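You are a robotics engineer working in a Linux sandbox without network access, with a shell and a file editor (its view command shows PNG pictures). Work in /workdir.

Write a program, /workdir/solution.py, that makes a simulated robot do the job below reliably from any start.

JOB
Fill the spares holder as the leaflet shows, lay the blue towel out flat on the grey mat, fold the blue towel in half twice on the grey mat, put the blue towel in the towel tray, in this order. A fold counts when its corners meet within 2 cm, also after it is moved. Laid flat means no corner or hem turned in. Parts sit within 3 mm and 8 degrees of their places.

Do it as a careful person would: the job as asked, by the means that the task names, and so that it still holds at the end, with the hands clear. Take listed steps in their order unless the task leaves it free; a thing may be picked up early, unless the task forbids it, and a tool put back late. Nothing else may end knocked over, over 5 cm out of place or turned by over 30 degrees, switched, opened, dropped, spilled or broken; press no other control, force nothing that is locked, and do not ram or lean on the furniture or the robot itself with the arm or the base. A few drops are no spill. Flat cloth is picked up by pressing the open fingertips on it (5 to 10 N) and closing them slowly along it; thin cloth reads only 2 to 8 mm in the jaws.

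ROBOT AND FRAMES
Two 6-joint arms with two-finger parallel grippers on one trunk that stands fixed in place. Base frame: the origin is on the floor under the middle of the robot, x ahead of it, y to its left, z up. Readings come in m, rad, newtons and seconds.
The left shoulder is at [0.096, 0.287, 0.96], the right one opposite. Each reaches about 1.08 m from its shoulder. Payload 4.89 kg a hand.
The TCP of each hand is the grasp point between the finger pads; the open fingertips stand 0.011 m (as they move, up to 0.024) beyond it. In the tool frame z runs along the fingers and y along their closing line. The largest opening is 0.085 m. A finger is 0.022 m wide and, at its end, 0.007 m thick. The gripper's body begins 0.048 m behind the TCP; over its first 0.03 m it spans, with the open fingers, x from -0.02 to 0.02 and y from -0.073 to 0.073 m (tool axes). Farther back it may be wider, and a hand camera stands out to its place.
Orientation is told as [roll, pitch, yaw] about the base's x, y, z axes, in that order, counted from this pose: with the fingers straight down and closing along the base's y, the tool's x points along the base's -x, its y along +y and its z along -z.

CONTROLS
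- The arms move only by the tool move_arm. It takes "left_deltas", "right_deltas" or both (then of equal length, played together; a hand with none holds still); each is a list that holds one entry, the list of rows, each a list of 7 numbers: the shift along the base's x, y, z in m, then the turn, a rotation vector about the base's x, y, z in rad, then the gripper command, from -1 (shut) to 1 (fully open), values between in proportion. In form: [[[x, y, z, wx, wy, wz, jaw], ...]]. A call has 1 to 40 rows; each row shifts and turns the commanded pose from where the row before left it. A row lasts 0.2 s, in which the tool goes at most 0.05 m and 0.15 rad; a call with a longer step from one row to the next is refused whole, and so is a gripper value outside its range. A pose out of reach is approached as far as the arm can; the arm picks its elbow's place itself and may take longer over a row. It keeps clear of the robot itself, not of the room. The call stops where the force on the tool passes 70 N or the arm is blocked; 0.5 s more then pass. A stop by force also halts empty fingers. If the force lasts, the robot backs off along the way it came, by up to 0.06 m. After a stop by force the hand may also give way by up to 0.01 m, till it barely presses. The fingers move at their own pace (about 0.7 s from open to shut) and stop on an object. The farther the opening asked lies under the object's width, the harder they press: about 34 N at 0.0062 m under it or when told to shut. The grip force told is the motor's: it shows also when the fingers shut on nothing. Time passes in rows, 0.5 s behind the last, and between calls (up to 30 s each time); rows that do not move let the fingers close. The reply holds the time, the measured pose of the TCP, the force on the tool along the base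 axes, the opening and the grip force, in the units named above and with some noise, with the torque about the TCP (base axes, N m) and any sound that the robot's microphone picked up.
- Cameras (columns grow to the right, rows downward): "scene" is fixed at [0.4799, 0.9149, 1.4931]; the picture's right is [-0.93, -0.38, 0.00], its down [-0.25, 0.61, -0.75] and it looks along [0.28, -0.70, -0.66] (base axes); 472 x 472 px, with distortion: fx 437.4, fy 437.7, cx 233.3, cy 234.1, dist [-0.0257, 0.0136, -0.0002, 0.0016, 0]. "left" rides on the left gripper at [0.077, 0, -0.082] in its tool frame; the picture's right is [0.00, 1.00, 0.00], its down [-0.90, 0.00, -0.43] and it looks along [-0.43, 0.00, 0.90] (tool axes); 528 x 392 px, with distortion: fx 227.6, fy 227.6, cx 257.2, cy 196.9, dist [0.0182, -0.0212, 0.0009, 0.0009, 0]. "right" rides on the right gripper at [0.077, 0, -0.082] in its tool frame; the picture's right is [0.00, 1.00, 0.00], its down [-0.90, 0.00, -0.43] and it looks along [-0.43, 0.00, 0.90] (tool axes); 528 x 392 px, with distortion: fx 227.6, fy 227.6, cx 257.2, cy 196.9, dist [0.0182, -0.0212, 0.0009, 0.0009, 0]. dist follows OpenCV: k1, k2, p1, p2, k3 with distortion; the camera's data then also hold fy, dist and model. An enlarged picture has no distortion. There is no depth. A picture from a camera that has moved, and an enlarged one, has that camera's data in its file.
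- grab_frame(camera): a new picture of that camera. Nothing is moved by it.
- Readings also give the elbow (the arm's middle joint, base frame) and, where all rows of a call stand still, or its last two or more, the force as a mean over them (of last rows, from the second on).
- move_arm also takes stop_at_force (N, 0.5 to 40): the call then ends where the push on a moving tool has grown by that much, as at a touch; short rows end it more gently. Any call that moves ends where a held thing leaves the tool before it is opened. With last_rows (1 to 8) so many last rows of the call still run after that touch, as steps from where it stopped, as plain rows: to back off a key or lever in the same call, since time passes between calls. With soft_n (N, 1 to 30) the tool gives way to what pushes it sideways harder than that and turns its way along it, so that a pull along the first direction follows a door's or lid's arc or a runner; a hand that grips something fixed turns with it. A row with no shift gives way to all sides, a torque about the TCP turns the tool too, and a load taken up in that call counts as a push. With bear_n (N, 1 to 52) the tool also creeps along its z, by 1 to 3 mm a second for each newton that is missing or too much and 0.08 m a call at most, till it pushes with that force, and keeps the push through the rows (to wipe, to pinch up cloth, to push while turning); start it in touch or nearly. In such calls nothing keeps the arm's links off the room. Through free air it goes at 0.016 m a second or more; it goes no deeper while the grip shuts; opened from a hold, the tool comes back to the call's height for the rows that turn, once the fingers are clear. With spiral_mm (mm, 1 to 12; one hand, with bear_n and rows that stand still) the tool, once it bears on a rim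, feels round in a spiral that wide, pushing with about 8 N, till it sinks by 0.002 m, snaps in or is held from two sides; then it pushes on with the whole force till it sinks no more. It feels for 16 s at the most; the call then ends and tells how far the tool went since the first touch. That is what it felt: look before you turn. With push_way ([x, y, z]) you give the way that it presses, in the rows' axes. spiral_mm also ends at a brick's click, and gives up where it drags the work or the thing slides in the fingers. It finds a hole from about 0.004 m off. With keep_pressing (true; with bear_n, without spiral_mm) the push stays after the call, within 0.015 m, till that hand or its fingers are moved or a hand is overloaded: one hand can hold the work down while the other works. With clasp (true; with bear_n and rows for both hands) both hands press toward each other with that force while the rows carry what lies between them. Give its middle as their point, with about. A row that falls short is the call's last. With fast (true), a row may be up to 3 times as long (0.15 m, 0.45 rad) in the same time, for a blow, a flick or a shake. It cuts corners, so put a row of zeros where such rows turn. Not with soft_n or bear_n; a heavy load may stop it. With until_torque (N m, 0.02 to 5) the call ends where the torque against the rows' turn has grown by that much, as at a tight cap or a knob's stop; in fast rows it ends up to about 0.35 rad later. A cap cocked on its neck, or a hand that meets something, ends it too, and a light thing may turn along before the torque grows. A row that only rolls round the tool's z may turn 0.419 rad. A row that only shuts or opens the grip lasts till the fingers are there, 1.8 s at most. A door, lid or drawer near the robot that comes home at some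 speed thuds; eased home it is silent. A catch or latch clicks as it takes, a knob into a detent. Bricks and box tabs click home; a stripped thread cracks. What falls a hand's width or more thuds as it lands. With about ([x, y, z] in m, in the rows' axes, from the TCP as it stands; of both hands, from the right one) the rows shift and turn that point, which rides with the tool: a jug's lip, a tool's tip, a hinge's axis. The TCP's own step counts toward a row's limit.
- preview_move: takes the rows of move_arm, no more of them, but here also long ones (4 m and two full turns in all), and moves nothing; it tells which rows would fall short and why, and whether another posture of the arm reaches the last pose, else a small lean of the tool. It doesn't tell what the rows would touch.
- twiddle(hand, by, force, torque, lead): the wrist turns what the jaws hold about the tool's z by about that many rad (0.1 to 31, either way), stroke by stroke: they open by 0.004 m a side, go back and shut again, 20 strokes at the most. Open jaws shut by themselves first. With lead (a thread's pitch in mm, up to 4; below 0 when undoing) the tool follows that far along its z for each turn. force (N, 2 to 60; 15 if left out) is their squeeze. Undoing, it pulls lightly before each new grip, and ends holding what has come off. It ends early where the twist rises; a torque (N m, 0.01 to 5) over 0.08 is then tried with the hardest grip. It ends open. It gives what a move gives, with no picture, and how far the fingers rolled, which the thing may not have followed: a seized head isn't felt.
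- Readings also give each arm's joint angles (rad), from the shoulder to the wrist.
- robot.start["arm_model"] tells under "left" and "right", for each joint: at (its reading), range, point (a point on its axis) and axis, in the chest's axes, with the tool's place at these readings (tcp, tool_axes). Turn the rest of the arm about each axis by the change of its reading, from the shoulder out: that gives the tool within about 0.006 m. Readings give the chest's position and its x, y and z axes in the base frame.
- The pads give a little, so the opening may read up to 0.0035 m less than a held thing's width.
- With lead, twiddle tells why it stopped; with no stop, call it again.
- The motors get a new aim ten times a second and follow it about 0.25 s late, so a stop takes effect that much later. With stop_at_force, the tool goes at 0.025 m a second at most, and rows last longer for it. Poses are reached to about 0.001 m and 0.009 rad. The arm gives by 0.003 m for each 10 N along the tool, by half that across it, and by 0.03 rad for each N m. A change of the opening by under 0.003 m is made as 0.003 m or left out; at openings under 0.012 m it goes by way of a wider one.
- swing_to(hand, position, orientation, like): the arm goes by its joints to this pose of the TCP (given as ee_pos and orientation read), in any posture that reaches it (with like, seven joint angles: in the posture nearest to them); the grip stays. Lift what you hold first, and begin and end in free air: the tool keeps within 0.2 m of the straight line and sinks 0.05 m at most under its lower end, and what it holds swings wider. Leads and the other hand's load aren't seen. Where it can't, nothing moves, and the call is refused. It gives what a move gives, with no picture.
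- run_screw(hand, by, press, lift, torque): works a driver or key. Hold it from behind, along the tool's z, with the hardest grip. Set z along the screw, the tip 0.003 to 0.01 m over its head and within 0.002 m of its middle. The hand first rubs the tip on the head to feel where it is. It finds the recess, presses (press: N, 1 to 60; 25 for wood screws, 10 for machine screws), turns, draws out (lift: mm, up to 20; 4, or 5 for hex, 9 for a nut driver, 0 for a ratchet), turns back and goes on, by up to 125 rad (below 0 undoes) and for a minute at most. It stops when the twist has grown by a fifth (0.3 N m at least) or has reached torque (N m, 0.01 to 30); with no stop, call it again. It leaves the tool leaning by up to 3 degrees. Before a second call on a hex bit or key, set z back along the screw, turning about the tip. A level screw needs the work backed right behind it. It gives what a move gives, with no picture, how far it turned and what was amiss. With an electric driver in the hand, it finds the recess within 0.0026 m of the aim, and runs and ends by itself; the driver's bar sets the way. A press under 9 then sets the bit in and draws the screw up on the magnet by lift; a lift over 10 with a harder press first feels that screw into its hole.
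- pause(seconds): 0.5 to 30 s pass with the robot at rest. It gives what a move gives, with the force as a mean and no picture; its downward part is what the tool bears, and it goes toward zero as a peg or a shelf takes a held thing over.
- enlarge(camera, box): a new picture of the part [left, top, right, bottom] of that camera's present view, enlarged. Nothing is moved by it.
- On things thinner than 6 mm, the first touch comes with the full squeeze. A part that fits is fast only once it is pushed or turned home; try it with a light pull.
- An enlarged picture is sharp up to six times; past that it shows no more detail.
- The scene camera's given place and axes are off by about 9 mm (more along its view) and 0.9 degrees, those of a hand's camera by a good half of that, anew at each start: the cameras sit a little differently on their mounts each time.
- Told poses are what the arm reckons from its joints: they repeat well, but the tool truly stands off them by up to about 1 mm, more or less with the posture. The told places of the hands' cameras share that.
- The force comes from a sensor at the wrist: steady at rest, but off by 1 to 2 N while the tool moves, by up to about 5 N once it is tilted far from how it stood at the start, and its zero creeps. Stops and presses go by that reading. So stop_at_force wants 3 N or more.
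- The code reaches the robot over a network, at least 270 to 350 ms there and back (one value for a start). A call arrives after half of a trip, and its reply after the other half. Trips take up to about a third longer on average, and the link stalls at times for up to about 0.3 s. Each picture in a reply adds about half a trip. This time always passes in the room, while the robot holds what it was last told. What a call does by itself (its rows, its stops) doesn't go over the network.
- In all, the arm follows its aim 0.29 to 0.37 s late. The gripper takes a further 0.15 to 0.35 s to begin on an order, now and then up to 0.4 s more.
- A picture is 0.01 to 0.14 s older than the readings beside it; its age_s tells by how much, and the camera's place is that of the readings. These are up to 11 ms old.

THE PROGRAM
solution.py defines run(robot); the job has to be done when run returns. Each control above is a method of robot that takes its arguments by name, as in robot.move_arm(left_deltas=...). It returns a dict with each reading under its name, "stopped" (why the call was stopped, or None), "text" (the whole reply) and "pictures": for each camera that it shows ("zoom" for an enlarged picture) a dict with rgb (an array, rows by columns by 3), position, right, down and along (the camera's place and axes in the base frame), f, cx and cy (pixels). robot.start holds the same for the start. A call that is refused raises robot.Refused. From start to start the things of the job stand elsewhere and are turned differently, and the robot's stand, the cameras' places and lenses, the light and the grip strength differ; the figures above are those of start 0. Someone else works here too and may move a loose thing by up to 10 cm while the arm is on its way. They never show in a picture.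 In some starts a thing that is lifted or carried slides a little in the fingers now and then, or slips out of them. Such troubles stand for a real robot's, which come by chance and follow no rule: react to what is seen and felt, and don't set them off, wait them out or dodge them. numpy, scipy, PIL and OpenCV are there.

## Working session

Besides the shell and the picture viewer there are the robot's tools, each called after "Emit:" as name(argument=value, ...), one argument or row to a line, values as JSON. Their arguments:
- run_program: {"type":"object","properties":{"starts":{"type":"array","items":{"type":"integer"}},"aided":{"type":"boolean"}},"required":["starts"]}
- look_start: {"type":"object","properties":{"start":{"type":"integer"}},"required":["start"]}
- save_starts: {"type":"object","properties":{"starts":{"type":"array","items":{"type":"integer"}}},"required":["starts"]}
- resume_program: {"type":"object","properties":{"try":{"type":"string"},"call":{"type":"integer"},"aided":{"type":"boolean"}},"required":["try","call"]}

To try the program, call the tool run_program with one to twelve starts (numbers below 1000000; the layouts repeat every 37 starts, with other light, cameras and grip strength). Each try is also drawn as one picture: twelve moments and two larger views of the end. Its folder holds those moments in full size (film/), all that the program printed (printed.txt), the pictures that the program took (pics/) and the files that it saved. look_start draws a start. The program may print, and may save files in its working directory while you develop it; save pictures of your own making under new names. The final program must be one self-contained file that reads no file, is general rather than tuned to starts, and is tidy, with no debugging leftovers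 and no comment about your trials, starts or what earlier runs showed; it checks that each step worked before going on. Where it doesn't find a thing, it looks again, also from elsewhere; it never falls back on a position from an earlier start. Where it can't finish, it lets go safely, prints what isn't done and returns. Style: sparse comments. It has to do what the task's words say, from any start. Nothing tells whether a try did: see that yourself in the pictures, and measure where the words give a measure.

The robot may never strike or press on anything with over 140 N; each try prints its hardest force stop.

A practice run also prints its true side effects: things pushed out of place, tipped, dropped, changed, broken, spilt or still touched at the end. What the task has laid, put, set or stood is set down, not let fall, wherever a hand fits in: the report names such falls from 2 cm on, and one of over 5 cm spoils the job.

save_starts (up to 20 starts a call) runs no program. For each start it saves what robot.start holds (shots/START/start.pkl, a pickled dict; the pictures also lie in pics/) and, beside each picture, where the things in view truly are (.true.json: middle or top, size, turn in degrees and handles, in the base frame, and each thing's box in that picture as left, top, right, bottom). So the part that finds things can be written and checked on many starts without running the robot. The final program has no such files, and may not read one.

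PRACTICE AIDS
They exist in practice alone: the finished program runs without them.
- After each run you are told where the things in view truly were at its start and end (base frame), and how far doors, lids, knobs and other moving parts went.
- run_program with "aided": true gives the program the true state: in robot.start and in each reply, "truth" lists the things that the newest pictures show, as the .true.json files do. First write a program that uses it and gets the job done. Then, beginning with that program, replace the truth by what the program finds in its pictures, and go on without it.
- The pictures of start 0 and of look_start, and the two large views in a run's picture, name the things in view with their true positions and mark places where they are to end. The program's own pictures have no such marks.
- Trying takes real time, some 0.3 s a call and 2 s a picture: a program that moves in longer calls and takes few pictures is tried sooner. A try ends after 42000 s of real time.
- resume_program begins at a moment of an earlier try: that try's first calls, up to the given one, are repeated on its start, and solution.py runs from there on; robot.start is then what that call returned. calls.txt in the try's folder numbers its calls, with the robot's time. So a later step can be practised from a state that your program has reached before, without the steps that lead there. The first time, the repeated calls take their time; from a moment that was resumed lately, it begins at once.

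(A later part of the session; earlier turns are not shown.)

```bash
cd /workdir && cat src/10_core.py
```

```text
import itertools
from collections import namedtuple

import cv2
import numpy as np
from scipy import ndimage
from scipy.optimize import least_squares
from scipy.spatial.transform import Rotation

HANDS = ("left", "right")
SIDE = {"left": 1.0, "right": -1.0}
OTHER = {"left": "right", "right": "left"}
TOOL_DOWN = np.diag([-1.0, 1.0, -1.0])
UP = np.array([0.0, 0.0, 1.0])
FULL_OPEN = 0.085
CAMERA_PLACE = np.array([0.077, 0, -0.082])
CAMERA_AXES = np.array([[0, 1, 0], [-0.903, 0, -0.43], [-0.43, 0, 0.903]])


class Trouble(Exception):
    """A step did not work out."""


def unit(v):
    v = np.asarray(v, float)
    return v / max(np.linalg.norm(v), 1e-9)


def heading(angle):
    return np.array([np.cos(angle), np.sin(angle)])


def bearing(v):
    return float(np.arctan2(v[1], v[0]))


def across(v):
    return np.array([-v[1], v[0]])


def wrap(angle, period=2 * np.pi):
    return (angle + period / 2) % period - period / 2


def distance(a, b):
    return float(np.linalg.norm(np.subtract(a, b)))


def pose(xy, z, yaw=0.0, lean=(0.0, 0.0)):
    """x, y, z, yaw, and the horizontal way in which the fingers lean (rad)."""
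    return np.array([xy[0], xy[1], z, yaw, lean[0], lean[1]], float)


def turn_of(p):
    return Rotation.from_rotvec([p[5], -p[4], 0]) * Rotation.from_rotvec([0, 0, p[3]])


def axes_of(p):
    return turn_of(p).as_matrix() @ TOOL_DOWN


def tip_length(width):
    """How far the fingertips stand beyond the TCP at this opening."""
    return float(np.interp(width, [0, 0.02, 0.043, 0.065, 0.085], [0.024, 0.0236, 0.0215, 0.0175, 0.011]))


def raised(p, dz):
    return p + np.array([0, 0, dz, 0, 0, 0])


def shifted(p, xy, dz=0.0):
    return p + np.array([xy[0], xy[1], dz, 0, 0, 0])


def fingertips(p, width=0.0):
    return p[:3] + axes_of(p)[:, 2] * tip_length(width)


def tip_pose(xy, z, yaw, lean, width):
    """The pose with the fingertips at xy and their lowest edge at z."""
    p = pose(xy, z, yaw, lean)
    axes = axes_of(p)
    p[:3] -= axes[:, 2] * tip_length(width)
    p[2] += abs(axes[2, 0]) * 0.011 + abs(axes[2, 1]) * (width / 2 + 0.007)
    return p


class Arms:
    """Both arms: straight moves through poses, reach, and pictures."""

    def __init__(self, robot):
        self.robot = robot
        self.reading = robot.start
        self.aim = {h: np.zeros(6) for h in HANDS}
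        self.opening = {h: min(robot.start[h + "_gripper_width"], FULL_OPEN) for h in HANDS}
        chest = np.array(robot.start["chest position"])
        self.root = {h: chest + robot.start["arm_model"][h]["point"][0] for h in HANDS}
        self.mount = {h: np.zeros(6) for h in HANDS}
        self.sync()

    def measured(self, hand):
        turn = Rotation.from_euler("xyz", self.reading[hand + "_orientation"])
        fingers = turn.apply([0, 0, -1])
        lean = unit(fingers[:2]) * np.arccos(np.clip(-fingers[2], -1, 1))
        yaw = (Rotation.from_rotvec([lean[1], -lean[0], 0]).inv() * turn).as_rotvec()[2]
        yaw = self.aim[hand][3] + wrap(yaw - self.aim[hand][3])
        return np.array([*self.reading[hand + "_ee_pos"], yaw, *lean])

    def sync(self, hands=HANDS):
        for h in hands:
            self.aim[h] = self.measured(h)

    def width(self, hand):
        return self.reading[hand + "_gripper_width"]

    def force(self, hand):
        return np.array(self.reading[hand + "_ft_force"], float)

    def wrist(self, hand, p):
        """The wrist's first joint as seen from the arm's root, and the way in which the arm points."""
        fingers = axes_of(p)[:, 2]
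        wrist = p[:3] - 0.242 * fingers - self.root[hand]
        offset = np.arcsin(min(1.0, 0.134 / np.hypot(*wrist[:2])))
        out = np.append(heading(bearing(wrist) + SIDE[hand] * offset), 0)
        return wrist - 0.1 * unit(np.cross(fingers, np.cross(UP, out))), out

    def spare_reach(self, hand, p):
        """Metres by which the arm could still stretch in pose p."""
        wrist, out = self.wrist(hand, p)
        return 0.817 - float(np.hypot(wrist @ out, wrist[2]))

    def elbow(self, hand, p):
        wrist, out = self.wrist(hand, p)
        stretch = np.hypot(wrist @ out, wrist[2])
        rise = np.arctan2(wrist[2], wrist @ out) + np.arccos(min((stretch ** 2 + 0.027) / (0.85 * stretch), 1))
        return 0.425 * (np.cos(rise) * out + np.sin(rise) * UP)

    def spare_bend(self, hand, p):
        """The angle by which the wrist could still bend up in pose p."""
        wrist, out = self.wrist(hand, p)
        forearm, fingers = wrist - self.elbow(hand, p), axes_of(p)[:, 2]
        return 3.19 + np.arctan2(forearm[2], forearm @ out) - np.arctan2(fingers @ out, -fingers[2])

    def balls(self, hand, p, width):
        """Rows of x, y, z and radius that cover the arm from the elbow on."""
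        (wrist, out), elbow = self.wrist(hand, p), self.elbow(hand, p)
        aside = SIDE[hand] * np.cross(UP, out)
        arm = [*(elbow - k * aside for k in (0.08, 0.16)), *np.linspace(elbow, wrist + 0.127 * aside, 7), *(wrist + k * aside for k in (-0.02, 0.05, 0.15))]
        tool = [(0, 0, -back, 0.047) for back in (0.12, 0.16, 0.2, 0.24, 0.27)] + [(*CAMERA_PLACE, 0.035)]
        tool += [(0, side * (width / 2 + y), z, r) for side in (1, -1) for y, z, r in ((0.003, 0.01, 0.014), (0.012, -0.025, 0.02))]
        tool += [(0, side * (0.035 + width / 6), -0.065, 0.027) for side in (1, -1)]
        tool = np.array(tool)
        return np.r_[np.c_[arm + self.root[hand], [0.053] * len(arm)], np.c_[p[:3] + tool[:, :3] @ axes_of(p).T, tool[:, 3]]]

    def clearance(self, poses, widths):
        a, b = (self.balls(h, poses[h], widths[h]) for h in HANDS)
        return float((np.linalg.norm(a[:, None, :3] - b[:, :3], axis=-1) - a[:, 3:] - b[:, 3]).min())

    def outward(self, hand, xy):
        return unit(np.asarray(xy)[:2] - self.root[hand][:2])

    def roll_limit(self, hand, xy, yaw):
        """The yaw next to the wanted one that the wrist can take at xy."""
        ahead = bearing(self.wrist(hand, pose(xy, 1.0))[1])
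        return float(np.clip(yaw, ahead - 2.95, ahead + 2.95))

    def tips(self, hand, xy, z, yaw=None, lean=(0.0, 0.0), width=0.0, way=None):
        """The pose with the fingertips at xy and their lowest edge at z, leaning on as the reach needs."""
        yaw = self.aim[hand][3] if yaw is None else yaw
        way = self.outward(hand, xy) if way is None else way
        for extra in np.arange(0, 1.2, 0.02):
            p = tip_pose(xy, z, yaw, lean + way * extra, width)
            if self.spare_reach(hand, raised(p, 0.015)) > 0.016:
                return p
        raise Trouble(f"the {hand} hand can't reach {np.round(xy, 2)}")

    def above(self, hand, p, dz):
        tips = fingertips(p)
        return self.tips(hand, tips[:2], tips[2] + dz, p[3], p[4:])

    def rows(self, legs):
        """The rows for these legs; refuses those that would bring the arms against each other."""
        rows = {h: [] for h in HANDS if any(h in leg or h + "_width" in leg for leg in legs)}
        aim, opening = dict(self.aim), dict(self.opening)
        least = min(self.clearance(aim, opening) - 0.002, 0.0)
        for leg in legs:
            goal = {h: leg.get(h, aim[h]) for h in HANDS}
            width = {h: leg.get(h + "_width", opening[h]) for h in HANDS}
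            count = leg.get("rows", 1)
            for h in rows:
                change = goal[h] - aim[h]
                turn = abs(change[3]) + np.hypot(*change[4:])
                count = max(count, np.linalg.norm(change[:3]) / leg.get("step", 0.048), turn / 0.145)
            for left in range(int(np.ceil(count - 1e-6)), 0, -1):
                for h in rows:
                    step = (goal[h] - aim[h]) / left
                    turn = (turn_of(aim[h] + step) * turn_of(aim[h]).inv()).as_rotvec()
                    aim[h] = aim[h] + step
                    opening[h] = opening[h] + (width[h] - opening[h]) / left if leg.get("gently") else width[h]
                    rows[h].append([float(v) for v in (*step[:3], *turn, np.clip(2 * opening[h] / FULL_OPEN - 1, -1, 1))])
                if self.clearance(aim, opening) < least:
                    raise Trouble("the hands would get in each other's way")
        self.aim, self.opening = aim, opening
        return rows

    def move(self, *legs, **options):
        """Each leg is a dict of goal poses and widths. Returns why it stopped, or None."""
        rows = self.rows(legs)
        count = len(next(iter(rows.values())))
        for first in range(0, count, 40):
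            deltas = {h + "_deltas": [r[first:first + 40]] for h, r in rows.items()}
            try:
                self.reading = self.robot.move_arm(**deltas, **options)
                stopped = self.reading["stopped"]
            except self.robot.Refused as refusal:
                stopped = f"refused: {refusal}"
            if not stopped and "approached as far as" in self.reading["text"]:
                stopped = "out of reach"
            if stopped:
                self.sync(rows)
                return stopped
        for h in rows:
            free = np.linalg.norm(self.force(h)) < 3.5
            if "bear_n" in options or (free and distance(self.measured(h)[:3], self.aim[h][:3]) > 0.002):
                self.sync([h])
        return None

    def look_at(self, hand, point, half):
        """An enlarged picture that reaches half pixels to each side of the point."""
        p = self.measured(hand)
        local = CAMERA_AXES @ (axes_of(p).T @ (point - p[:3]) - CAMERA_PLACE)
        u, v = local[:2] / local[2] * 228 + [262, 196]
        left, top = np.clip(u - half, 0, 527 - 2 * half), np.clip(v - 0.75 * half, 0, 391 - 1.5 * half)
        return self.look(hand, [left, top, left + 2 * half, top + 1.5 * half])

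    def look(self, camera, box=None):
        if box is None:
            picture = self.robot.grab_frame(camera=camera)["pictures"][camera]
        else:
            picture = self.robot.enlarge(camera=camera, box=[int(v) for v in box])["pictures"]["zoom"]
        return View(picture, self.mount.get(camera))


class View:
    """A picture with its camera; mount is the camera's error in its own axes (shift, turn)."""

    def __init__(self, picture, mount=None):
        self.rgb = np.asarray(picture["rgb"], np.uint8)
        self.told_place = np.array(picture["position"], float)
        told = np.array([picture[k] for k in ("right", "down", "along")], float).T
        self.told_axes = Rotation.from_matrix(told).as_matrix()
        f = picture["f"]
        self.matrix = np.array([[f, 0, picture["cx"]], [0, picture.get("fy", f), picture["cy"]], [0, 0, 1]])
        self.dist = np.array(picture.get("dist", np.zeros(5)), float)
        self.set_mount(np.zeros(6) if mount is None else mount)

    def set_mount(self, mount):
        self.place = self.told_place + self.told_axes @ mount[:3]
        self.axes = self.told_axes @ Rotation.from_rotvec(mount[3:]).as_matrix()

    def project(self, points):
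        local = (np.asarray(points, float) - self.place) @ self.axes
        depth = np.maximum(local[..., 2], 1e-3)
        x, y = local[..., 0] / depth, local[..., 1] / depth
        k1, k2, p1, p2, _ = self.dist
        r2 = np.minimum(x * x + y * y, 2.6)
        gain = 1 + k1 * r2 + k2 * r2 * r2
        u = x * gain + 2 * p1 * x * y + p2 * (r2 + 2 * x * x)
        v = y * gain + 2 * p2 * x * y + p1 * (r2 + 2 * y * y)
        return np.stack([u, v], -1) * self.matrix[[0, 1], [0, 1]] + self.matrix[:2, 2]

    def rays(self, pixels):
        pixels = np.asarray(pixels, float)
        flat = cv2.undistortPoints(pixels.reshape(-1, 1, 2), self.matrix, self.dist).reshape(-1, 2)
        return (np.c_[flat, np.ones(len(flat))] @ self.axes.T).reshape(*pixels.shape[:-1], 3)

    def on_level(self, pixels, z):
        rays = self.rays(pixels)
        return (self.place + rays * ((z - self.place[2]) / rays[..., 2:]))[..., :2]

    def plan(self, grid, z, image=None):
        """The picture as seen from straight above at height z."""
        pixels = self.project(grid.points(z)).astype(np.float32)
        return cv2.remap(self.rgb if image is None else image, pixels, None, cv2.INTER_LINEAR)


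class Grid:
    """A map of the table: rows run toward the robot, columns to its right."""

    def __init__(self, middle, half, cell):
        self.cell = cell
        self.origin = np.asarray(middle, float)[:2] + half
        self.shape = tuple(int(n) for n in np.round(2 * np.broadcast_to(half, 2) / cell) + 1)

    def points(self, z):
        rows, columns = np.indices(self.shape)
        xy = self.place(np.stack([columns, rows], -1))
        return np.dstack([xy, np.full(self.shape, z)])

    def place(self, pixels):
        return self.origin - np.asarray(pixels, float)[..., ::-1] * self.cell

    def pixel(self, xy):
        return ((self.origin - np.asarray(xy, float)[..., :2]) / self.cell)[..., ::-1]
```

```bash
cd /workdir && cat src/40_cloth.py
```

```text
TOWEL = (0.275, 0.313)
FIRM, HELD = 0.0012, 0.0002
PINCH = 0.036
OVERHANG = 0.017


def blueness(rgb):
    f = cv2.GaussianBlur(rgb.astype(np.float32), (0, 0), 0.7)
    return (f[..., 2] - 0.5 * (f[..., 0] + f[..., 1])) / (f.mean(-1) + 12)


class Shape:
    """The towel's outline on the table."""

    def __init__(self, image, grid):
        self.image, self.grid = image, grid
        blue = blueness(image)
        strong = cv2.morphologyEx((blue > 0.3).astype(np.uint8), cv2.MORPH_OPEN, np.ones((5, 5)))
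        labels, count = ndimage.label(strong)
        if not count:
            raise Trouble("no towel in view")
        core = labels == 1 + np.argmax(np.bincount(labels.ravel())[1:])
        rim = ndimage.binary_dilation(core, iterations=6)
        around = ndimage.binary_dilation(rim, iterations=6) & ~rim
        level = 0.55 * np.median(blue[around]) + 0.45 * np.median(blue[core])
        mask = ((blue > level) & rim | core).astype(np.uint8)
        contour = max(cv2.findContours(mask, cv2.RETR_EXTERNAL, cv2.CHAIN_APPROX_NONE)[0], key=cv2.contourArea)
        self.mask = cv2.drawContours(np.zeros_like(mask), [contour], -1, 1, -1)
        self.outline = grid.place(contour[:, 0])
        self.share = self.mask.sum() * grid.cell ** 2 / np.prod(TOWEL)
        self.middle = grid.place(np.array(ndimage.center_of_mass(self.mask))[::-1])

    def tip(self, way, near=None, within=0.04):
        points = self.outline
        if near is not None:
            points = points[np.linalg.norm(points - near, axis=1) < within]
        return points[points @ way > (points @ way).max() - 0.0008].mean(0) if len(points) else None

    def nearest(self, point):
        return self.outline[np.argmin(np.linalg.norm(self.outline - point, axis=1))]

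    def inward(self, point, radius=0.045):
        cells = self.grid.place(np.argwhere(self.mask)[:, ::-1])
        return unit(cells[np.linalg.norm(cells - point, axis=1) < radius].mean(0) - point)

    def hems(self):
        """Straight stretches of the outline, each as (start, end), the cloth lying on its left."""
        points = self.outline
        if cv2.contourArea(points.astype(np.float32), True) < 0:
            points = points[::-1]
        nodes = cv2.approxPolyDP(points.astype(np.float32), 0.007, True)[:, 0].astype(float)
        return list(zip(nodes, np.roll(nodes, -1, 0)))

    def corners(self):
        """Square corners with straight sides: (place, way inward)."""
        found = []
        hems = self.hems()
        for (a, b), (_, c) in zip(hems, hems[1:] + hems[:1]):
            bend = wrap(bearing(c - b) - bearing(b - a))
            if abs(bend - np.pi / 2) < 0.4 and min(distance(a, b), distance(b, c)) > 0.035:
                way = unit(unit(a - b) + unit(c - b))
                found.append((self.tip(-way, b, 0.02), way))
        return found

    def quad(self):
        """The outline's tips toward the corners of the rectangle round it, anticlockwise."""
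        box = cv2.boxPoints(cv2.minAreaRect(self.outline.astype(np.float32) * 1000)) / 1000
        box = box[np.argsort([bearing(b - box.mean(0)) for b in box])]
        ways = [unit(unit(box[k] - box[k - 1]) + unit(box[k] - box[(k + 1) % 4])) for k in range(4)]
        return np.array([self.tip(way) for way in ways])

    def named(self, quad=None):
        """The four tips by (near or far, hand)."""
        quad = self.quad() if quad is None else quad
        first = np.argmax(quad @ [1, 1])
        keys = (("far", "left"), ("near", "left"), ("near", "right"), ("far", "right"))
        return dict(zip(keys, np.roll(quad, -first, 0)))

    def hem_crossings(self):
        """Where the hems would meet at each tip of the quad."""
        quad, crossings = self.quad(), []
        for k, tip in enumerate(quad):
            normals, offsets = [], []
            for way in (unit(quad[k - 1] - tip), unit(quad[(k + 1) % 4] - tip)):
                along, aside = np.array([way, across(way)]) @ (self.outline - tip).T
                points = np.vstack([tip, tip + 0.1 * way, self.outline[(abs(along - 0.075) < 0.05) & (abs(aside) < 0.04)]])
                line = cv2.fitLine(np.float32(points * 1000), cv2.DIST_L1, 0, 0.01, 0.01).ravel()
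                normals.append(across(line))
                offsets.append(across(line) @ line[2:] / 1000)
            crossings.append(np.linalg.lstsq(normals, offsets, rcond=None)[0])
        return np.array(crossings)

    def shortfalls(self):
        """By how much the worst side and the worst tip fall short of a flat towel's."""
        ideal = self.hem_crossings()
        sides = np.linalg.norm(ideal - np.roll(ideal, 1, 0), axis=1)
        wanted = np.tile(TOWEL if sides[::2].sum() < sides[1::2].sum() else TOWEL[::-1], 2)
        return (wanted - sides).max(), max((tip - p) @ unit(ideal.mean(0) - p) for tip, p in zip(self.quad(), ideal))

    def is_flat(self):
        side, tip = self.shortfalls()
        return self.share > 0.97 and side < 0.011 and tip < 0.0095


class TowelWork:
    """Ways of looking at the towel and of handling it."""

    def __init__(self, arms, bench):
        self.arms, self.bench = arms, bench
        self.mat, self.mat_z, self.table_z = bench.mat, bench.mat_z, bench.table_z
        self.grid = Grid(self.mat + [0.02, -0.17], np.array([0.29, 0.5]), 0.001)
        self.lane = float(np.clip(-0.3 * self.mat[1] - 0.005, -0.02, 0.01))
        self.holding = set()

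    def note(self, *a):
        pass

    def touching(self, hand, xy, z, yaw, width, lean=(0.0, 0.0)):
        """Fingertips at xy and z, leaning only so that both fingers stay level."""
        way = heading(yaw) * np.sign(heading(yaw) @ self.arms.outward(hand, xy))
        p = self.arms.tips(hand, xy, z, yaw, lean, width, way)
        if np.hypot(*p[4:]) > 0.75:
            raise Trouble(f"the {hand} hand can't reach the towel")
        return p

    def level_yaw(self, hand, xy, yaw, width):
        """The yaw next to the wanted one at which the hand can touch down at xy."""
        radial = bearing(self.arms.outward(hand, xy))
        for turn in (0, 0.25, 0.5, 0.8, 1.6):
            tried = yaw + np.clip(wrap(radial - yaw, np.pi), -turn, turn)
            try:
                if np.hypot(*self.touching(hand, xy, self.mat_z, tried, width)[4:]) < 0.62:
                    break
            except Trouble:
                pass
        return tried

    def look_from(self, hand, offset, lean=0.25):
        arms, other = self.arms, OTHER[hand]
        leg = {hand: arms.tips(hand, self.mat + offset, self.table_z + 0.32, 0, (lean, 0)), hand + "_width": FULL_OPEN}
        if other not in self.holding:
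            leg[other] = self.bench.aside(other)
        arms.move(leg)
        return arms.look(hand)

    def survey(self, hand="right", y=-0.1, x=-0.14):
        """Look at the towel from above with an empty hand."""
        for offset in ((x, y), (-0.16, -0.35 * (hand == "right")), (-0.16, 0.1)):
            try:
                shape = Shape(self.look_from(hand, offset).plan(self.grid, self.mat_z + 0.002), self.grid)
            except Trouble:
                continue
            if shape.share > 0.1:
                self.note("survey", shape)
                return shape
        raise Trouble("the towel was not found")

    def close_up(self, hand, xy, half=0.06):
        """The towel's outline round a place under the hand, or None."""
        grid = Grid(xy, half, 0.0005)
        view = self.arms.look_at(hand, np.append(xy, self.mat_z), 130)
        try:
            return Shape(view.plan(grid, self.bench.floor(xy) + 0.002), grid)
        except Trouble:
            return None

    def look_at_tips(self, edges):
        """Hover over tips of the cloth, each given with its way inward and a yaw, and find them exactly."""
        arms = self.arms
        arms.move({**{h: arms.tips(h, tip + 0.01 * into, self.mat_z + 0.11, yaw) for h, (tip, into, yaw) in edges.items()},
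                   **{h + "_width": 0.07 for h in edges}})
        found = {}
        for h, (tip, into, yaw) in edges.items():
            shape = self.close_up(h, tip)
            exact = shape and shape.tip(-into, tip, 0.028)
            if exact is None or abs((exact - tip) @ into) > 0.02:
                raise Trouble("the towel is no longer where it lay")
            self.note("tip", h, exact, (exact - tip) * 1000)
            found[h] = (exact, into, yaw)
        return found

    def close_on(self, spots, width, creep):
        """Press the open fingertips down and close them; the hand moves by creep as they do."""
        arms = self.arms
        arms.move({**{h: arms.above(h, p, 0.05) for h, p in spots.items()}, **{h + "_width": width for h in spots}, "rows": 2},
                  {h: shifted(p, -0.003 * p[4:], 0.003) for h, p in spots.items()})
        arms.move({**{h: arms.aim[h] for h in spots}, "rows": 5}, bear_n=6)
        most = {h: shifted(arms.aim[h], creep[h] * (width - 0.013) / 2) for h in spots}
        shut = {h: shifted(most[h], creep[h] * 0.005) for h in spots}
        arms.move({**most, **{h + "_width": 0.013 for h in spots}, "gently": True, "rows": 4},
                  {**shut, **{h + "_width": 0.0 for h in spots}}, bear_n=6)
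        arms.move({**{h: raised(arms.aim[h], 0.018) for h in spots}, "step": 0.009})
        self.holding |= {h for h in spots if arms.width(h) >= FIRM}
        self.note("grip", width, [(h, arms.width(h), round(float(np.hypot(*spots[h][4:])), 2)) for h in spots])

    def gather(self, edges, depth, width, tilt=0.0):
        """One finger holds the cloth down at this depth from its edge; the other sweeps toward it.

        edges gives each hand the edge's point, the way inward and the yaw.
        """
        spots, creep = {}, {}
        for h, (edge, into, yaw) in edges.items():
            yaw = self.level_yaw(h, edge, yaw, width)
            creep[h] = across(heading(yaw)) * np.sign(across(heading(yaw)) @ into)
            middle = edge + into * depth - creep[h] * width / 2
            spots[h] = self.touching(h, middle, float(self.bench.floor(edge)), yaw, width, creep[h] * tilt)
        self.close_on(spots, width, creep)

    def scoop(self, edges, depth, layers=1):
        """Sweep the edge itself up from the mat."""
        self.gather(edges, depth, depth + 0.015, 0.07 if layers == 1 else 0.11)

    def nip(self, edges):
        """Pinch up a ridge just inside each tip, which spares the tip."""
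        for width in (PINCH - 0.004, PINCH + 0.006, PINCH + 0.015):
            wanted = {h: edge for h, edge in edges.items() if h not in self.holding}
            if wanted:
                self.gather(self.look_at_tips(wanted), width + 0.012, width)
        if set(edges) - self.holding:
            raise Trouble("a tip of the towel would not be picked up")

    def take_tip(self, hand, tip, into):
        radial = bearing(self.arms.outward(hand, tip))
        self.nip({hand: (tip, into, radial + np.clip(wrap(bearing(into) + SIDE[hand] * np.pi / 2 - radial), -2.7, 2.7))})

    def carry(self, *legs):
        stopped = self.arms.move(*legs)
        lost = {h for h in self.holding if self.arms.width(h) < HELD}
        self.holding -= lost
        if lost or stopped:
            raise Trouble(f"the towel slipped from the {lost.pop()} hand" if lost else stopped)

    def let_go(self, *hands, away=(0, 0)):
        arms = self.arms
        arms.move({h + "_width": 0.035 for h in hands})
        arms.move({h: shifted(arms.aim[h], np.multiply(away, 0.3), 0.03) for h in hands}, {h: arms.above(h, shifted(arms.aim[h], away), 0.09) for h in hands})
        self.holding -= set(hands)

    def spread(self, ways, width=PINCH):
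        """Press down and open, which draws the pinched ridge flat; each hand moves its way as it opens."""
        arms = self.arms
        spots = {h: fingertips(arms.aim[h])[:2] - 0.008 * way for h, way in ways.items()}
        arms.move({**{h: self.touching(h, xy, self.bench.floor(xy) + 0.004, arms.aim[h][3], 0.0) for h, xy in spots.items()}, "step": 0.007})
        arms.move({**{h: arms.aim[h] for h in ways}, "rows": 6}, bear_n=6)

        def opened(w, more=0.0):
            sink = tip_length(w) - tip_length(0)
            return {**{h: shifted(arms.aim[h], way * (w / 2 + more), sink) for h, way in ways.items()}, **{h + "_width": w for h in ways}}

        arms.move(opened(0.013), {**opened(width + 0.005), "gently": True, "rows": 5}, {**opened(width + 0.005, 0.008), "rows": 3}, bear_n=6)
        arms.move({**{h: raised(arms.aim[h], 0.015) for h in ways}, "step": 0.008}, {h: arms.above(h, arms.aim[h], 0.08) for h in ways})
        self.holding -= set(ways)

    def wipe_out(self, ways, depth, z):
        """Open, tip the held edge outward with the inner finger and pat it down on height z."""
        arms = self.arms
        ends = {h: fingertips(arms.aim[h])[:2] + way * (depth + 0.004) for h, way in ways.items()}

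        def at(dz):
            return {h: arms.tips(h, ends[h], z + dz, lean=arms.aim[h][4:], width=0.016) for h in ways}

        arms.move({h + "_width": 0.016 for h in ways})
        arms.move({**at(0.005), "step": 0.012}, {**at(0), "rows": 2}, {**at(0.07), "step": 0.035})
        self.holding -= set(ways)

    def drag(self, strokes):
        """Press the closed fingertips on the cloth and slide it from one place to another."""
        arms = self.arms
        spots = {}
        for h, (start, end) in strokes.items():
            lean = max((arms.tips(h, xy, self.mat_z)[4:] for xy in (start, end)), key=np.linalg.norm)
            spots[h] = arms.tips(h, start, self.bench.floor(start) + 0.004, 0.0, lean)
        arms.move({**{h: arms.above(h, p, 0.04) for h, p in spots.items()}, **{h + "_width": 0.0 for h in spots}, "rows": 4}, spots)
        arms.move({**spots, "rows": 7}, {**{h: shifted(spots[h], b - a) for h, (a, b) in strokes.items()}, "step": 0.007}, bear_n=5.5)
        arms.move({h: arms.above(h, arms.aim[h], 0.06) for h in spots})

    def iron(self, strokes, length=0.072):
        """One finger holds the cloth down while the other strokes it outward, up to a place; each stroke is that place and its way."""
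        arms, spots, ways = self.arms, {}, {}
        for h, (end, way) in strokes.items():
            yaw = self.level_yaw(h, end, wrap(bearing(way) + SIDE[h] * np.pi / 2), length)
            ways[h] = across(heading(yaw)) * np.sign(across(heading(yaw)) @ way)
            lean = self.touching(h, end, self.mat_z, yaw, 0.0)[4:]
            spots[h] = self.touching(h, end - ways[h] * length, self.mat_z + 0.004, yaw, 0.013, lean)
        arms.move({**{h: arms.above(h, p, 0.04) for h, p in spots.items()}, **{h + "_width": 0.013 for h in spots}, "rows": 3}, spots)
        arms.move({**spots, "rows": 5}, bear_n=5)
        sink = tip_length(length + 0.007) - tip_length(0.013)
        arms.move({**{h: shifted(arms.aim[h], way * (length - 0.006) / 2, sink) for h, way in ways.items()},
                   **{h + "_width": length + 0.007 for h in spots}, "gently": True, "rows": 9}, bear_n=5)
        arms.move({**{h: raised(arms.aim[h], 0.015) for h in spots}, "step": 0.008}, {h: arms.above(h, arms.aim[h], 0.07) for h in spots})

    def clamp(self, places, toe_in=0.0):
        """Take what overhangs the table's edge by its faces, each hand lying nearly level at its y."""
        arms = self.arms

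        def level(hand, lean, back, width, dz=0.0):
            p = pose((self.bench.edge, places[hand]), self.table_z + 0.002 + dz, -SIDE[hand] * (np.pi / 2 + toe_in), lean * heading(-SIDE[hand] * toe_in))
            axes = axes_of(p)
            p[1:3] -= axes[1:, 2] * tip_length(0)
            p[0] -= back + axes[0, 2] * tip_length(width) + abs(axes[0, 0]) * 0.011 - abs(axes[0, 1]) * width / 2
            return p

        leans = {h: next((k for k in np.arange(1.45, 1, -0.02) if arms.spare_bend(h, level(h, k, 0.04, 0.056)) > 0.05), 1.0) for h in places}

        def at(back, width, dz=0.0):
            return {**{h: level(h, k, back, width, dz) for h, k in leans.items()}, **{h + "_width": width for h in places}}

        self.carry(at(0.04, 0.056, 0.1), at(0.04, 0.056), {**at(0.004, 0.056), "step": 0.013}, {**at(0.004, 0.056), "rows": 2},
                   {**at(0.005, 0.013), "gently": True, "rows": 7})
        felt = arms.move({**at(-0.006, 0.013), "step": 0.001}, stop_at_force=3)
        beyond = min(arms.aim[h][0] - at(0, 0.013)[h][0] for h in places)
        arms.move({**at(0.002 - beyond, 0.013), "rows": 2}, {h + "_width": 0.0 for h in places})
        self.note("grip", "clamp", bool(felt), beyond, [(h, arms.width(h), round(float(leans[h]), 2)) for h in places])
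        self.bench.edge += beyond if felt else 0
        self.holding |= {h for h in places if arms.width(h) > HELD}
        if set(places) - self.holding:
            raise Trouble("the overhanging corners would not be picked up")

    def set_down(self):
        """Whatever the hands may still hold is drawn out on the mat and let go."""
        arms = self.arms
        shut = [h for h in HANDS if arms.opening[h] < 0.012]
        for h in set(HANDS) - set(shut):
            arms.move({h: raised(arms.aim[h], max(0.0, self.mat_z + 0.15 - arms.aim[h][2]))}, {h: self.bench.aside(h)})
        if any(h in self.holding or arms.aim[h][2] > self.mat_z + 0.06 for h in shut):
            y = {h: self.mat[1] + (SIDE[h] * 0.12 if len(shut) == 2 else -0.02) for h in shut}
            arms.move({h: arms.tips(h, (self.mat[0] + 0.03, y[h]), max(fingertips(arms.aim[h])[2], self.mat_z + 0.08), 0) for h in shut})
            arms.move({h: arms.tips(h, (self.mat[0] - 0.14, y[h]), self.mat_z + 0.018, 0) for h in shut})
        if shut:
            self.let_go(*shut)

    def diagonals(self, corners, end):
        other = "near" if end == "far" else "far"
        return {h: unit(unit(corners[other, h] - corners[end, h]) + unit(corners[end, OTHER[h]] - corners[end, h])) for h in HANDS}

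    def lay(self, goals, way, run, drop, leans=None, low=0.022):
        """Glide the hanging towel this way onto the mat, its lower hem trailing, till the fingertips are at their goals."""
        def at(back, height, step=0.03):
            return {**{h: self.arms.tips(h, xy - way * back, self.mat_z + height, lean=leans[h] if leans else (0, 0)) for h, xy in goals.items()}, "step": step}

        self.carry(at(run, drop + 0.02), {**at(run, drop + 0.02), "rows": 3}, at(run - 0.07, drop - 0.035, 0.02),
                   at(0.04, low + 0.018), at(0, low, 0.015))


class Spreading(TowelWork):
    """Lays the towel out flat on the mat."""

    def trail(self):
        """Let the towel hang from the right hand and draw it out along the table."""
        arms, top = self.arms, 0.455
        here = arms.aim["right"][:2]

        def at(x, y, height):
            return {"right": arms.tips("right", self.mat + [x, y], self.table_z + height, 0.0), "step": 0.04}

        self.carry({"right": arms.tips("right", ((here[0] + self.mat[0] - 0.09) / 2, here[1]), self.table_z + 0.28)},
                   at(-0.08, -0.1, top), at(-0.05, 0.08, top), {**at(-0.05, 0.08, top), "rows": 3}, at(-0.05, 0.0, top - 0.06),
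                   at(-0.07, -0.18, 0.24), at(-0.1, -0.38, 0.05), at(-0.1, -0.42, 0.012))

    def span(self):
        return distance(*(fingertips(self.arms.aim[h])[:2] for h in HANDS))

    def pair(self, middle, height, span, yaws):
        """Both hands side by side at this span round a middle, which is told from the mat's."""
        return {h: self.arms.tips(h, self.mat + middle + [0, SIDE[h] * span / 2], self.mat_z + height, yaw) for h, yaw in zip(HANDS, yaws)}

    def hang(self, middle, height, span, most, wanted, yaws=(0, 0), step=0.008):
        """Lift the towel and draw the hands apart until it pulls with the wanted force; returns their span."""
        arms = self.arms

        def pull_at(span):
            poses = self.pair(middle, height, span, yaws)
            self.carry(poses, {**poses, "rows": 2})
            return (arms.force("right")[1] - arms.force("left")[1]) / 2

        self.carry({h: arms.above(h, arms.aim[h], 0.1) for h in HANDS}, self.pair(middle, height, min(span, self.span()), yaws))
        slack = pull_at(span)
        while span < most:
            span += step
            pull = pull_at(span) - slack
            if pull > 0.8:
                span += (wanted - pull) / 500
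                break
        self.note("span", span, pull)
        return span

    def comb(self, span, yaws, depth, low):
        """Lower the hanging towel in front of the table and draw it over the edge, which combs its lower hem out."""
        end = np.array([depth - MAT / 2 + 0.022 - low / 2, self.lane])
        run = self.mat[0] + end[0] - self.bench.edge + 0.055
        path = ((1, 1.15, 0.04), (1, 0.58, 0.04), (0.8, 0.35, 0.02), (0.43, 0.15, 0.02), (0.17, 0.06, 0.02), (0, 0, 0.02))
        self.carry(*({**self.pair(end - [run * back, 0], low + depth * height, span, yaws), "step": step} for back, height, step in path))

    def awkwardness(self, hand, xy):
        """How far a place lies beyond easy reach, toward the table's edge or toward the holder."""
        return max(0, distance(xy, self.arms.root[hand][:2]) - 0.97, self.bench.edge + 0.005 - xy[0], xy[1] - self.mat[1] - 0.17)

    def open_out(self, shape):
        """From a heap to nearly flat: find a corner, then the diagonal, then take the top layer's corner."""
        arms = self.arms
        tips = [tip for tip, _ in shape.corners() if not self.awkwardness("right", tip)] or shape.outline
        tip = max(tips, key=lambda p: distance(p, shape.middle) - 3 * self.awkwardness("right", p))
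        for least in (0.335, 0.32, 0.31, 0.3):
            arms.move({"left": self.bench.aside("left")})
            self.take_tip("right", tip, shape.inward(tip))
            self.trail()
            shape = self.survey("left", 0.0)
            held = fingertips(arms.aim["right"])[:2]
            tip = shape.outline[np.argmax(np.linalg.norm(shape.outline - held, axis=1))]
            length = distance(tip, held)
            self.note("length", length)
            if length > least:
                break
            self.spread({"right": np.array([0, -1.0])})
        else:
            raise Trouble("no corner of the towel was found")
        self.take_tip("left", tip, shape.inward(tip))
        span = self.hang((-0.1, -0.02), 0.24, min(length - 0.06, 0.315), 0.385, 0.6)
        self.lay({h: self.mat + [0.06, SIDE[h] * span / 2 - 0.02] for h in HANDS}, np.array([1.0, 0]), 0.23, 0.21)
        self.spread({"left": np.array([0, 1.0])})
        self.take_peak(self.survey("left", 0.05))
        yaws = (-np.pi / 4, -3 * np.pi / 4)
        span = np.clip(self.span() - 0.012, 0.18, 0.22)
        self.note("apart", self.span())
        self.comb(self.hang((-0.1, self.lane), 0.35, span, 0.3, 1.0, yaws), yaws, 0.27, 0.012)
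        self.wipe_out({h: unit([1, SIDE[h]]) for h in HANDS}, 0.026, self.mat_z + 0.002)

    def take_peak(self, shape):
        """The towel lies doubled along its diagonal: pinch where its two free corners overlap, which takes the upper one."""
        nearest = shape.outline[:, 0].min()
        band = shape.outline[shape.outline[:, 0] < nearest + 0.03, 1]
        overlap = np.array([max(nearest - 0.03 + np.ptp(band) / 2, nearest - 0.004), (band.min() + band.max()) / 2])
        for width, least in ((PINCH + 0.006, 0.002), (PINCH + 0.016, FIRM)):
            self.holding.discard("left")
            self.gather({"left": (overlap, np.array([1.0, 0]), -np.pi / 2)}, width + 0.016, width, 0.04)
            if self.arms.width("left") >= least:
                return
        raise Trouble("the top layer would not be pinched")

    def slide_to_edge(self, shape):
        """Slide the towel till its near corners overhang the table's edge; returns where they are."""
        for _ in range(4):
            corners = shape.named()
            near = {h: corners["near", h] for h in HANDS}
            self.note("overhang", [round((self.bench.edge - near[h][0]) * 1000) for h in HANDS])
            if all(abs(self.bench.edge - OVERHANG - 0.001 - xy[0]) < 0.009 for xy in near.values()):
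                return near
            hem = near["left"] - near["right"]
            inward, half = -across(unit(hem)), np.linalg.norm(hem) / 2
            self.drag({h: (xy + 0.052 * inward - SIDE[h] * 0.025 * unit(hem),
                           np.array([self.bench.edge - OVERHANG + 0.049, self.mat[1] + self.lane + SIDE[h] * (half - 0.023)])) for h, xy in near.items()})
            shape = self.survey(x=-0.22)
        raise Trouble("the towel would not slide to the table's edge")

    def turn_over(self, shape, low=0.04):
        """Take the near corners by their faces, comb the far hem out and lay the towel on its other side."""
        arms = self.arms
        self.clamp({h: xy[1] - SIDE[h] * 0.016 for h, xy in self.slide_to_edge(shape).items()}, 0.2)
        yaws = (-np.pi / 2, np.pi / 2)
        self.carry({h: arms.tips(h, fingertips(arms.aim[h])[:2] + [0.01, 0], self.mat_z + 0.035, yaw, (0.3, 0)) for h, yaw in zip(HANDS, yaws)})
        span = self.hang((self.bench.edge - self.mat[0], self.lane), 0.35, self.span() - 0.004, 0.3, 1.0, yaws, 0.005)
        self.comb(span, yaws, TOWEL[int(span < 0.268)] - OVERHANG + 0.004, low)
        arms.move({h + "_width": 0.014 for h in HANDS})
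        self.holding.clear()
        ends = {h: fingertips(arms.aim[h])[:2] + [0.02 + low / 2, 0] for h in HANDS}
        arms.move({**{h: arms.tips(h, ends[h], self.mat_z + 0.6 * low) for h in HANDS}, "step": 0.01}, {h: arms.tips(h, ends[h], self.mat_z + 0.1) for h in HANDS})

    def on_mat(self, shape):
        return np.abs(shape.outline - self.mat).max() < MAT / 2 + 0.002

    def smooth_near_corners(self, shape):
        """Iron out the near corners that fall short; returns the towel's shape after that."""
        tips, corners = shape.named(), shape.named(shape.hem_crossings())
        strokes = {h: (corners["near", h], -way) for h, way in self.diagonals(corners, "near").items()
                   if (tips["near", h] - corners["near", h]) @ way > 0.008 and corners["near", h][0] > self.bench.edge + 0.015}
        if not strokes:
            return shape
        self.iron(strokes)
        self.note("ironed", list(strokes))
        return self.survey()

    def lay_flat(self, rounds=12, low=0.04):
        turns = 0
        for _ in range(rounds):
            try:
                shape = self.survey()
                if turns and shape.is_flat() and self.on_mat(shape):
                    return shape
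                corners = shape.named(shape.hem_crossings())
                hem = corners["near", "left"] - corners["near", "right"]
                if shape.share < 0.7 or turns > 3 or np.linalg.norm(hem) < TOWEL[0] - 0.02 or abs(hem[0]) > 0.6 * hem[1]:
                    turns = 0
                    self.open_out(shape)
                else:
                    turns += 1
                    self.turn_over(self.smooth_near_corners(shape), low)
                    self.note("turned")
            except Trouble as trouble:
                print("towel:", trouble)
                self.note("trouble", str(trouble))
                self.set_down()
        raise Trouble("the towel is not laid flat")
```

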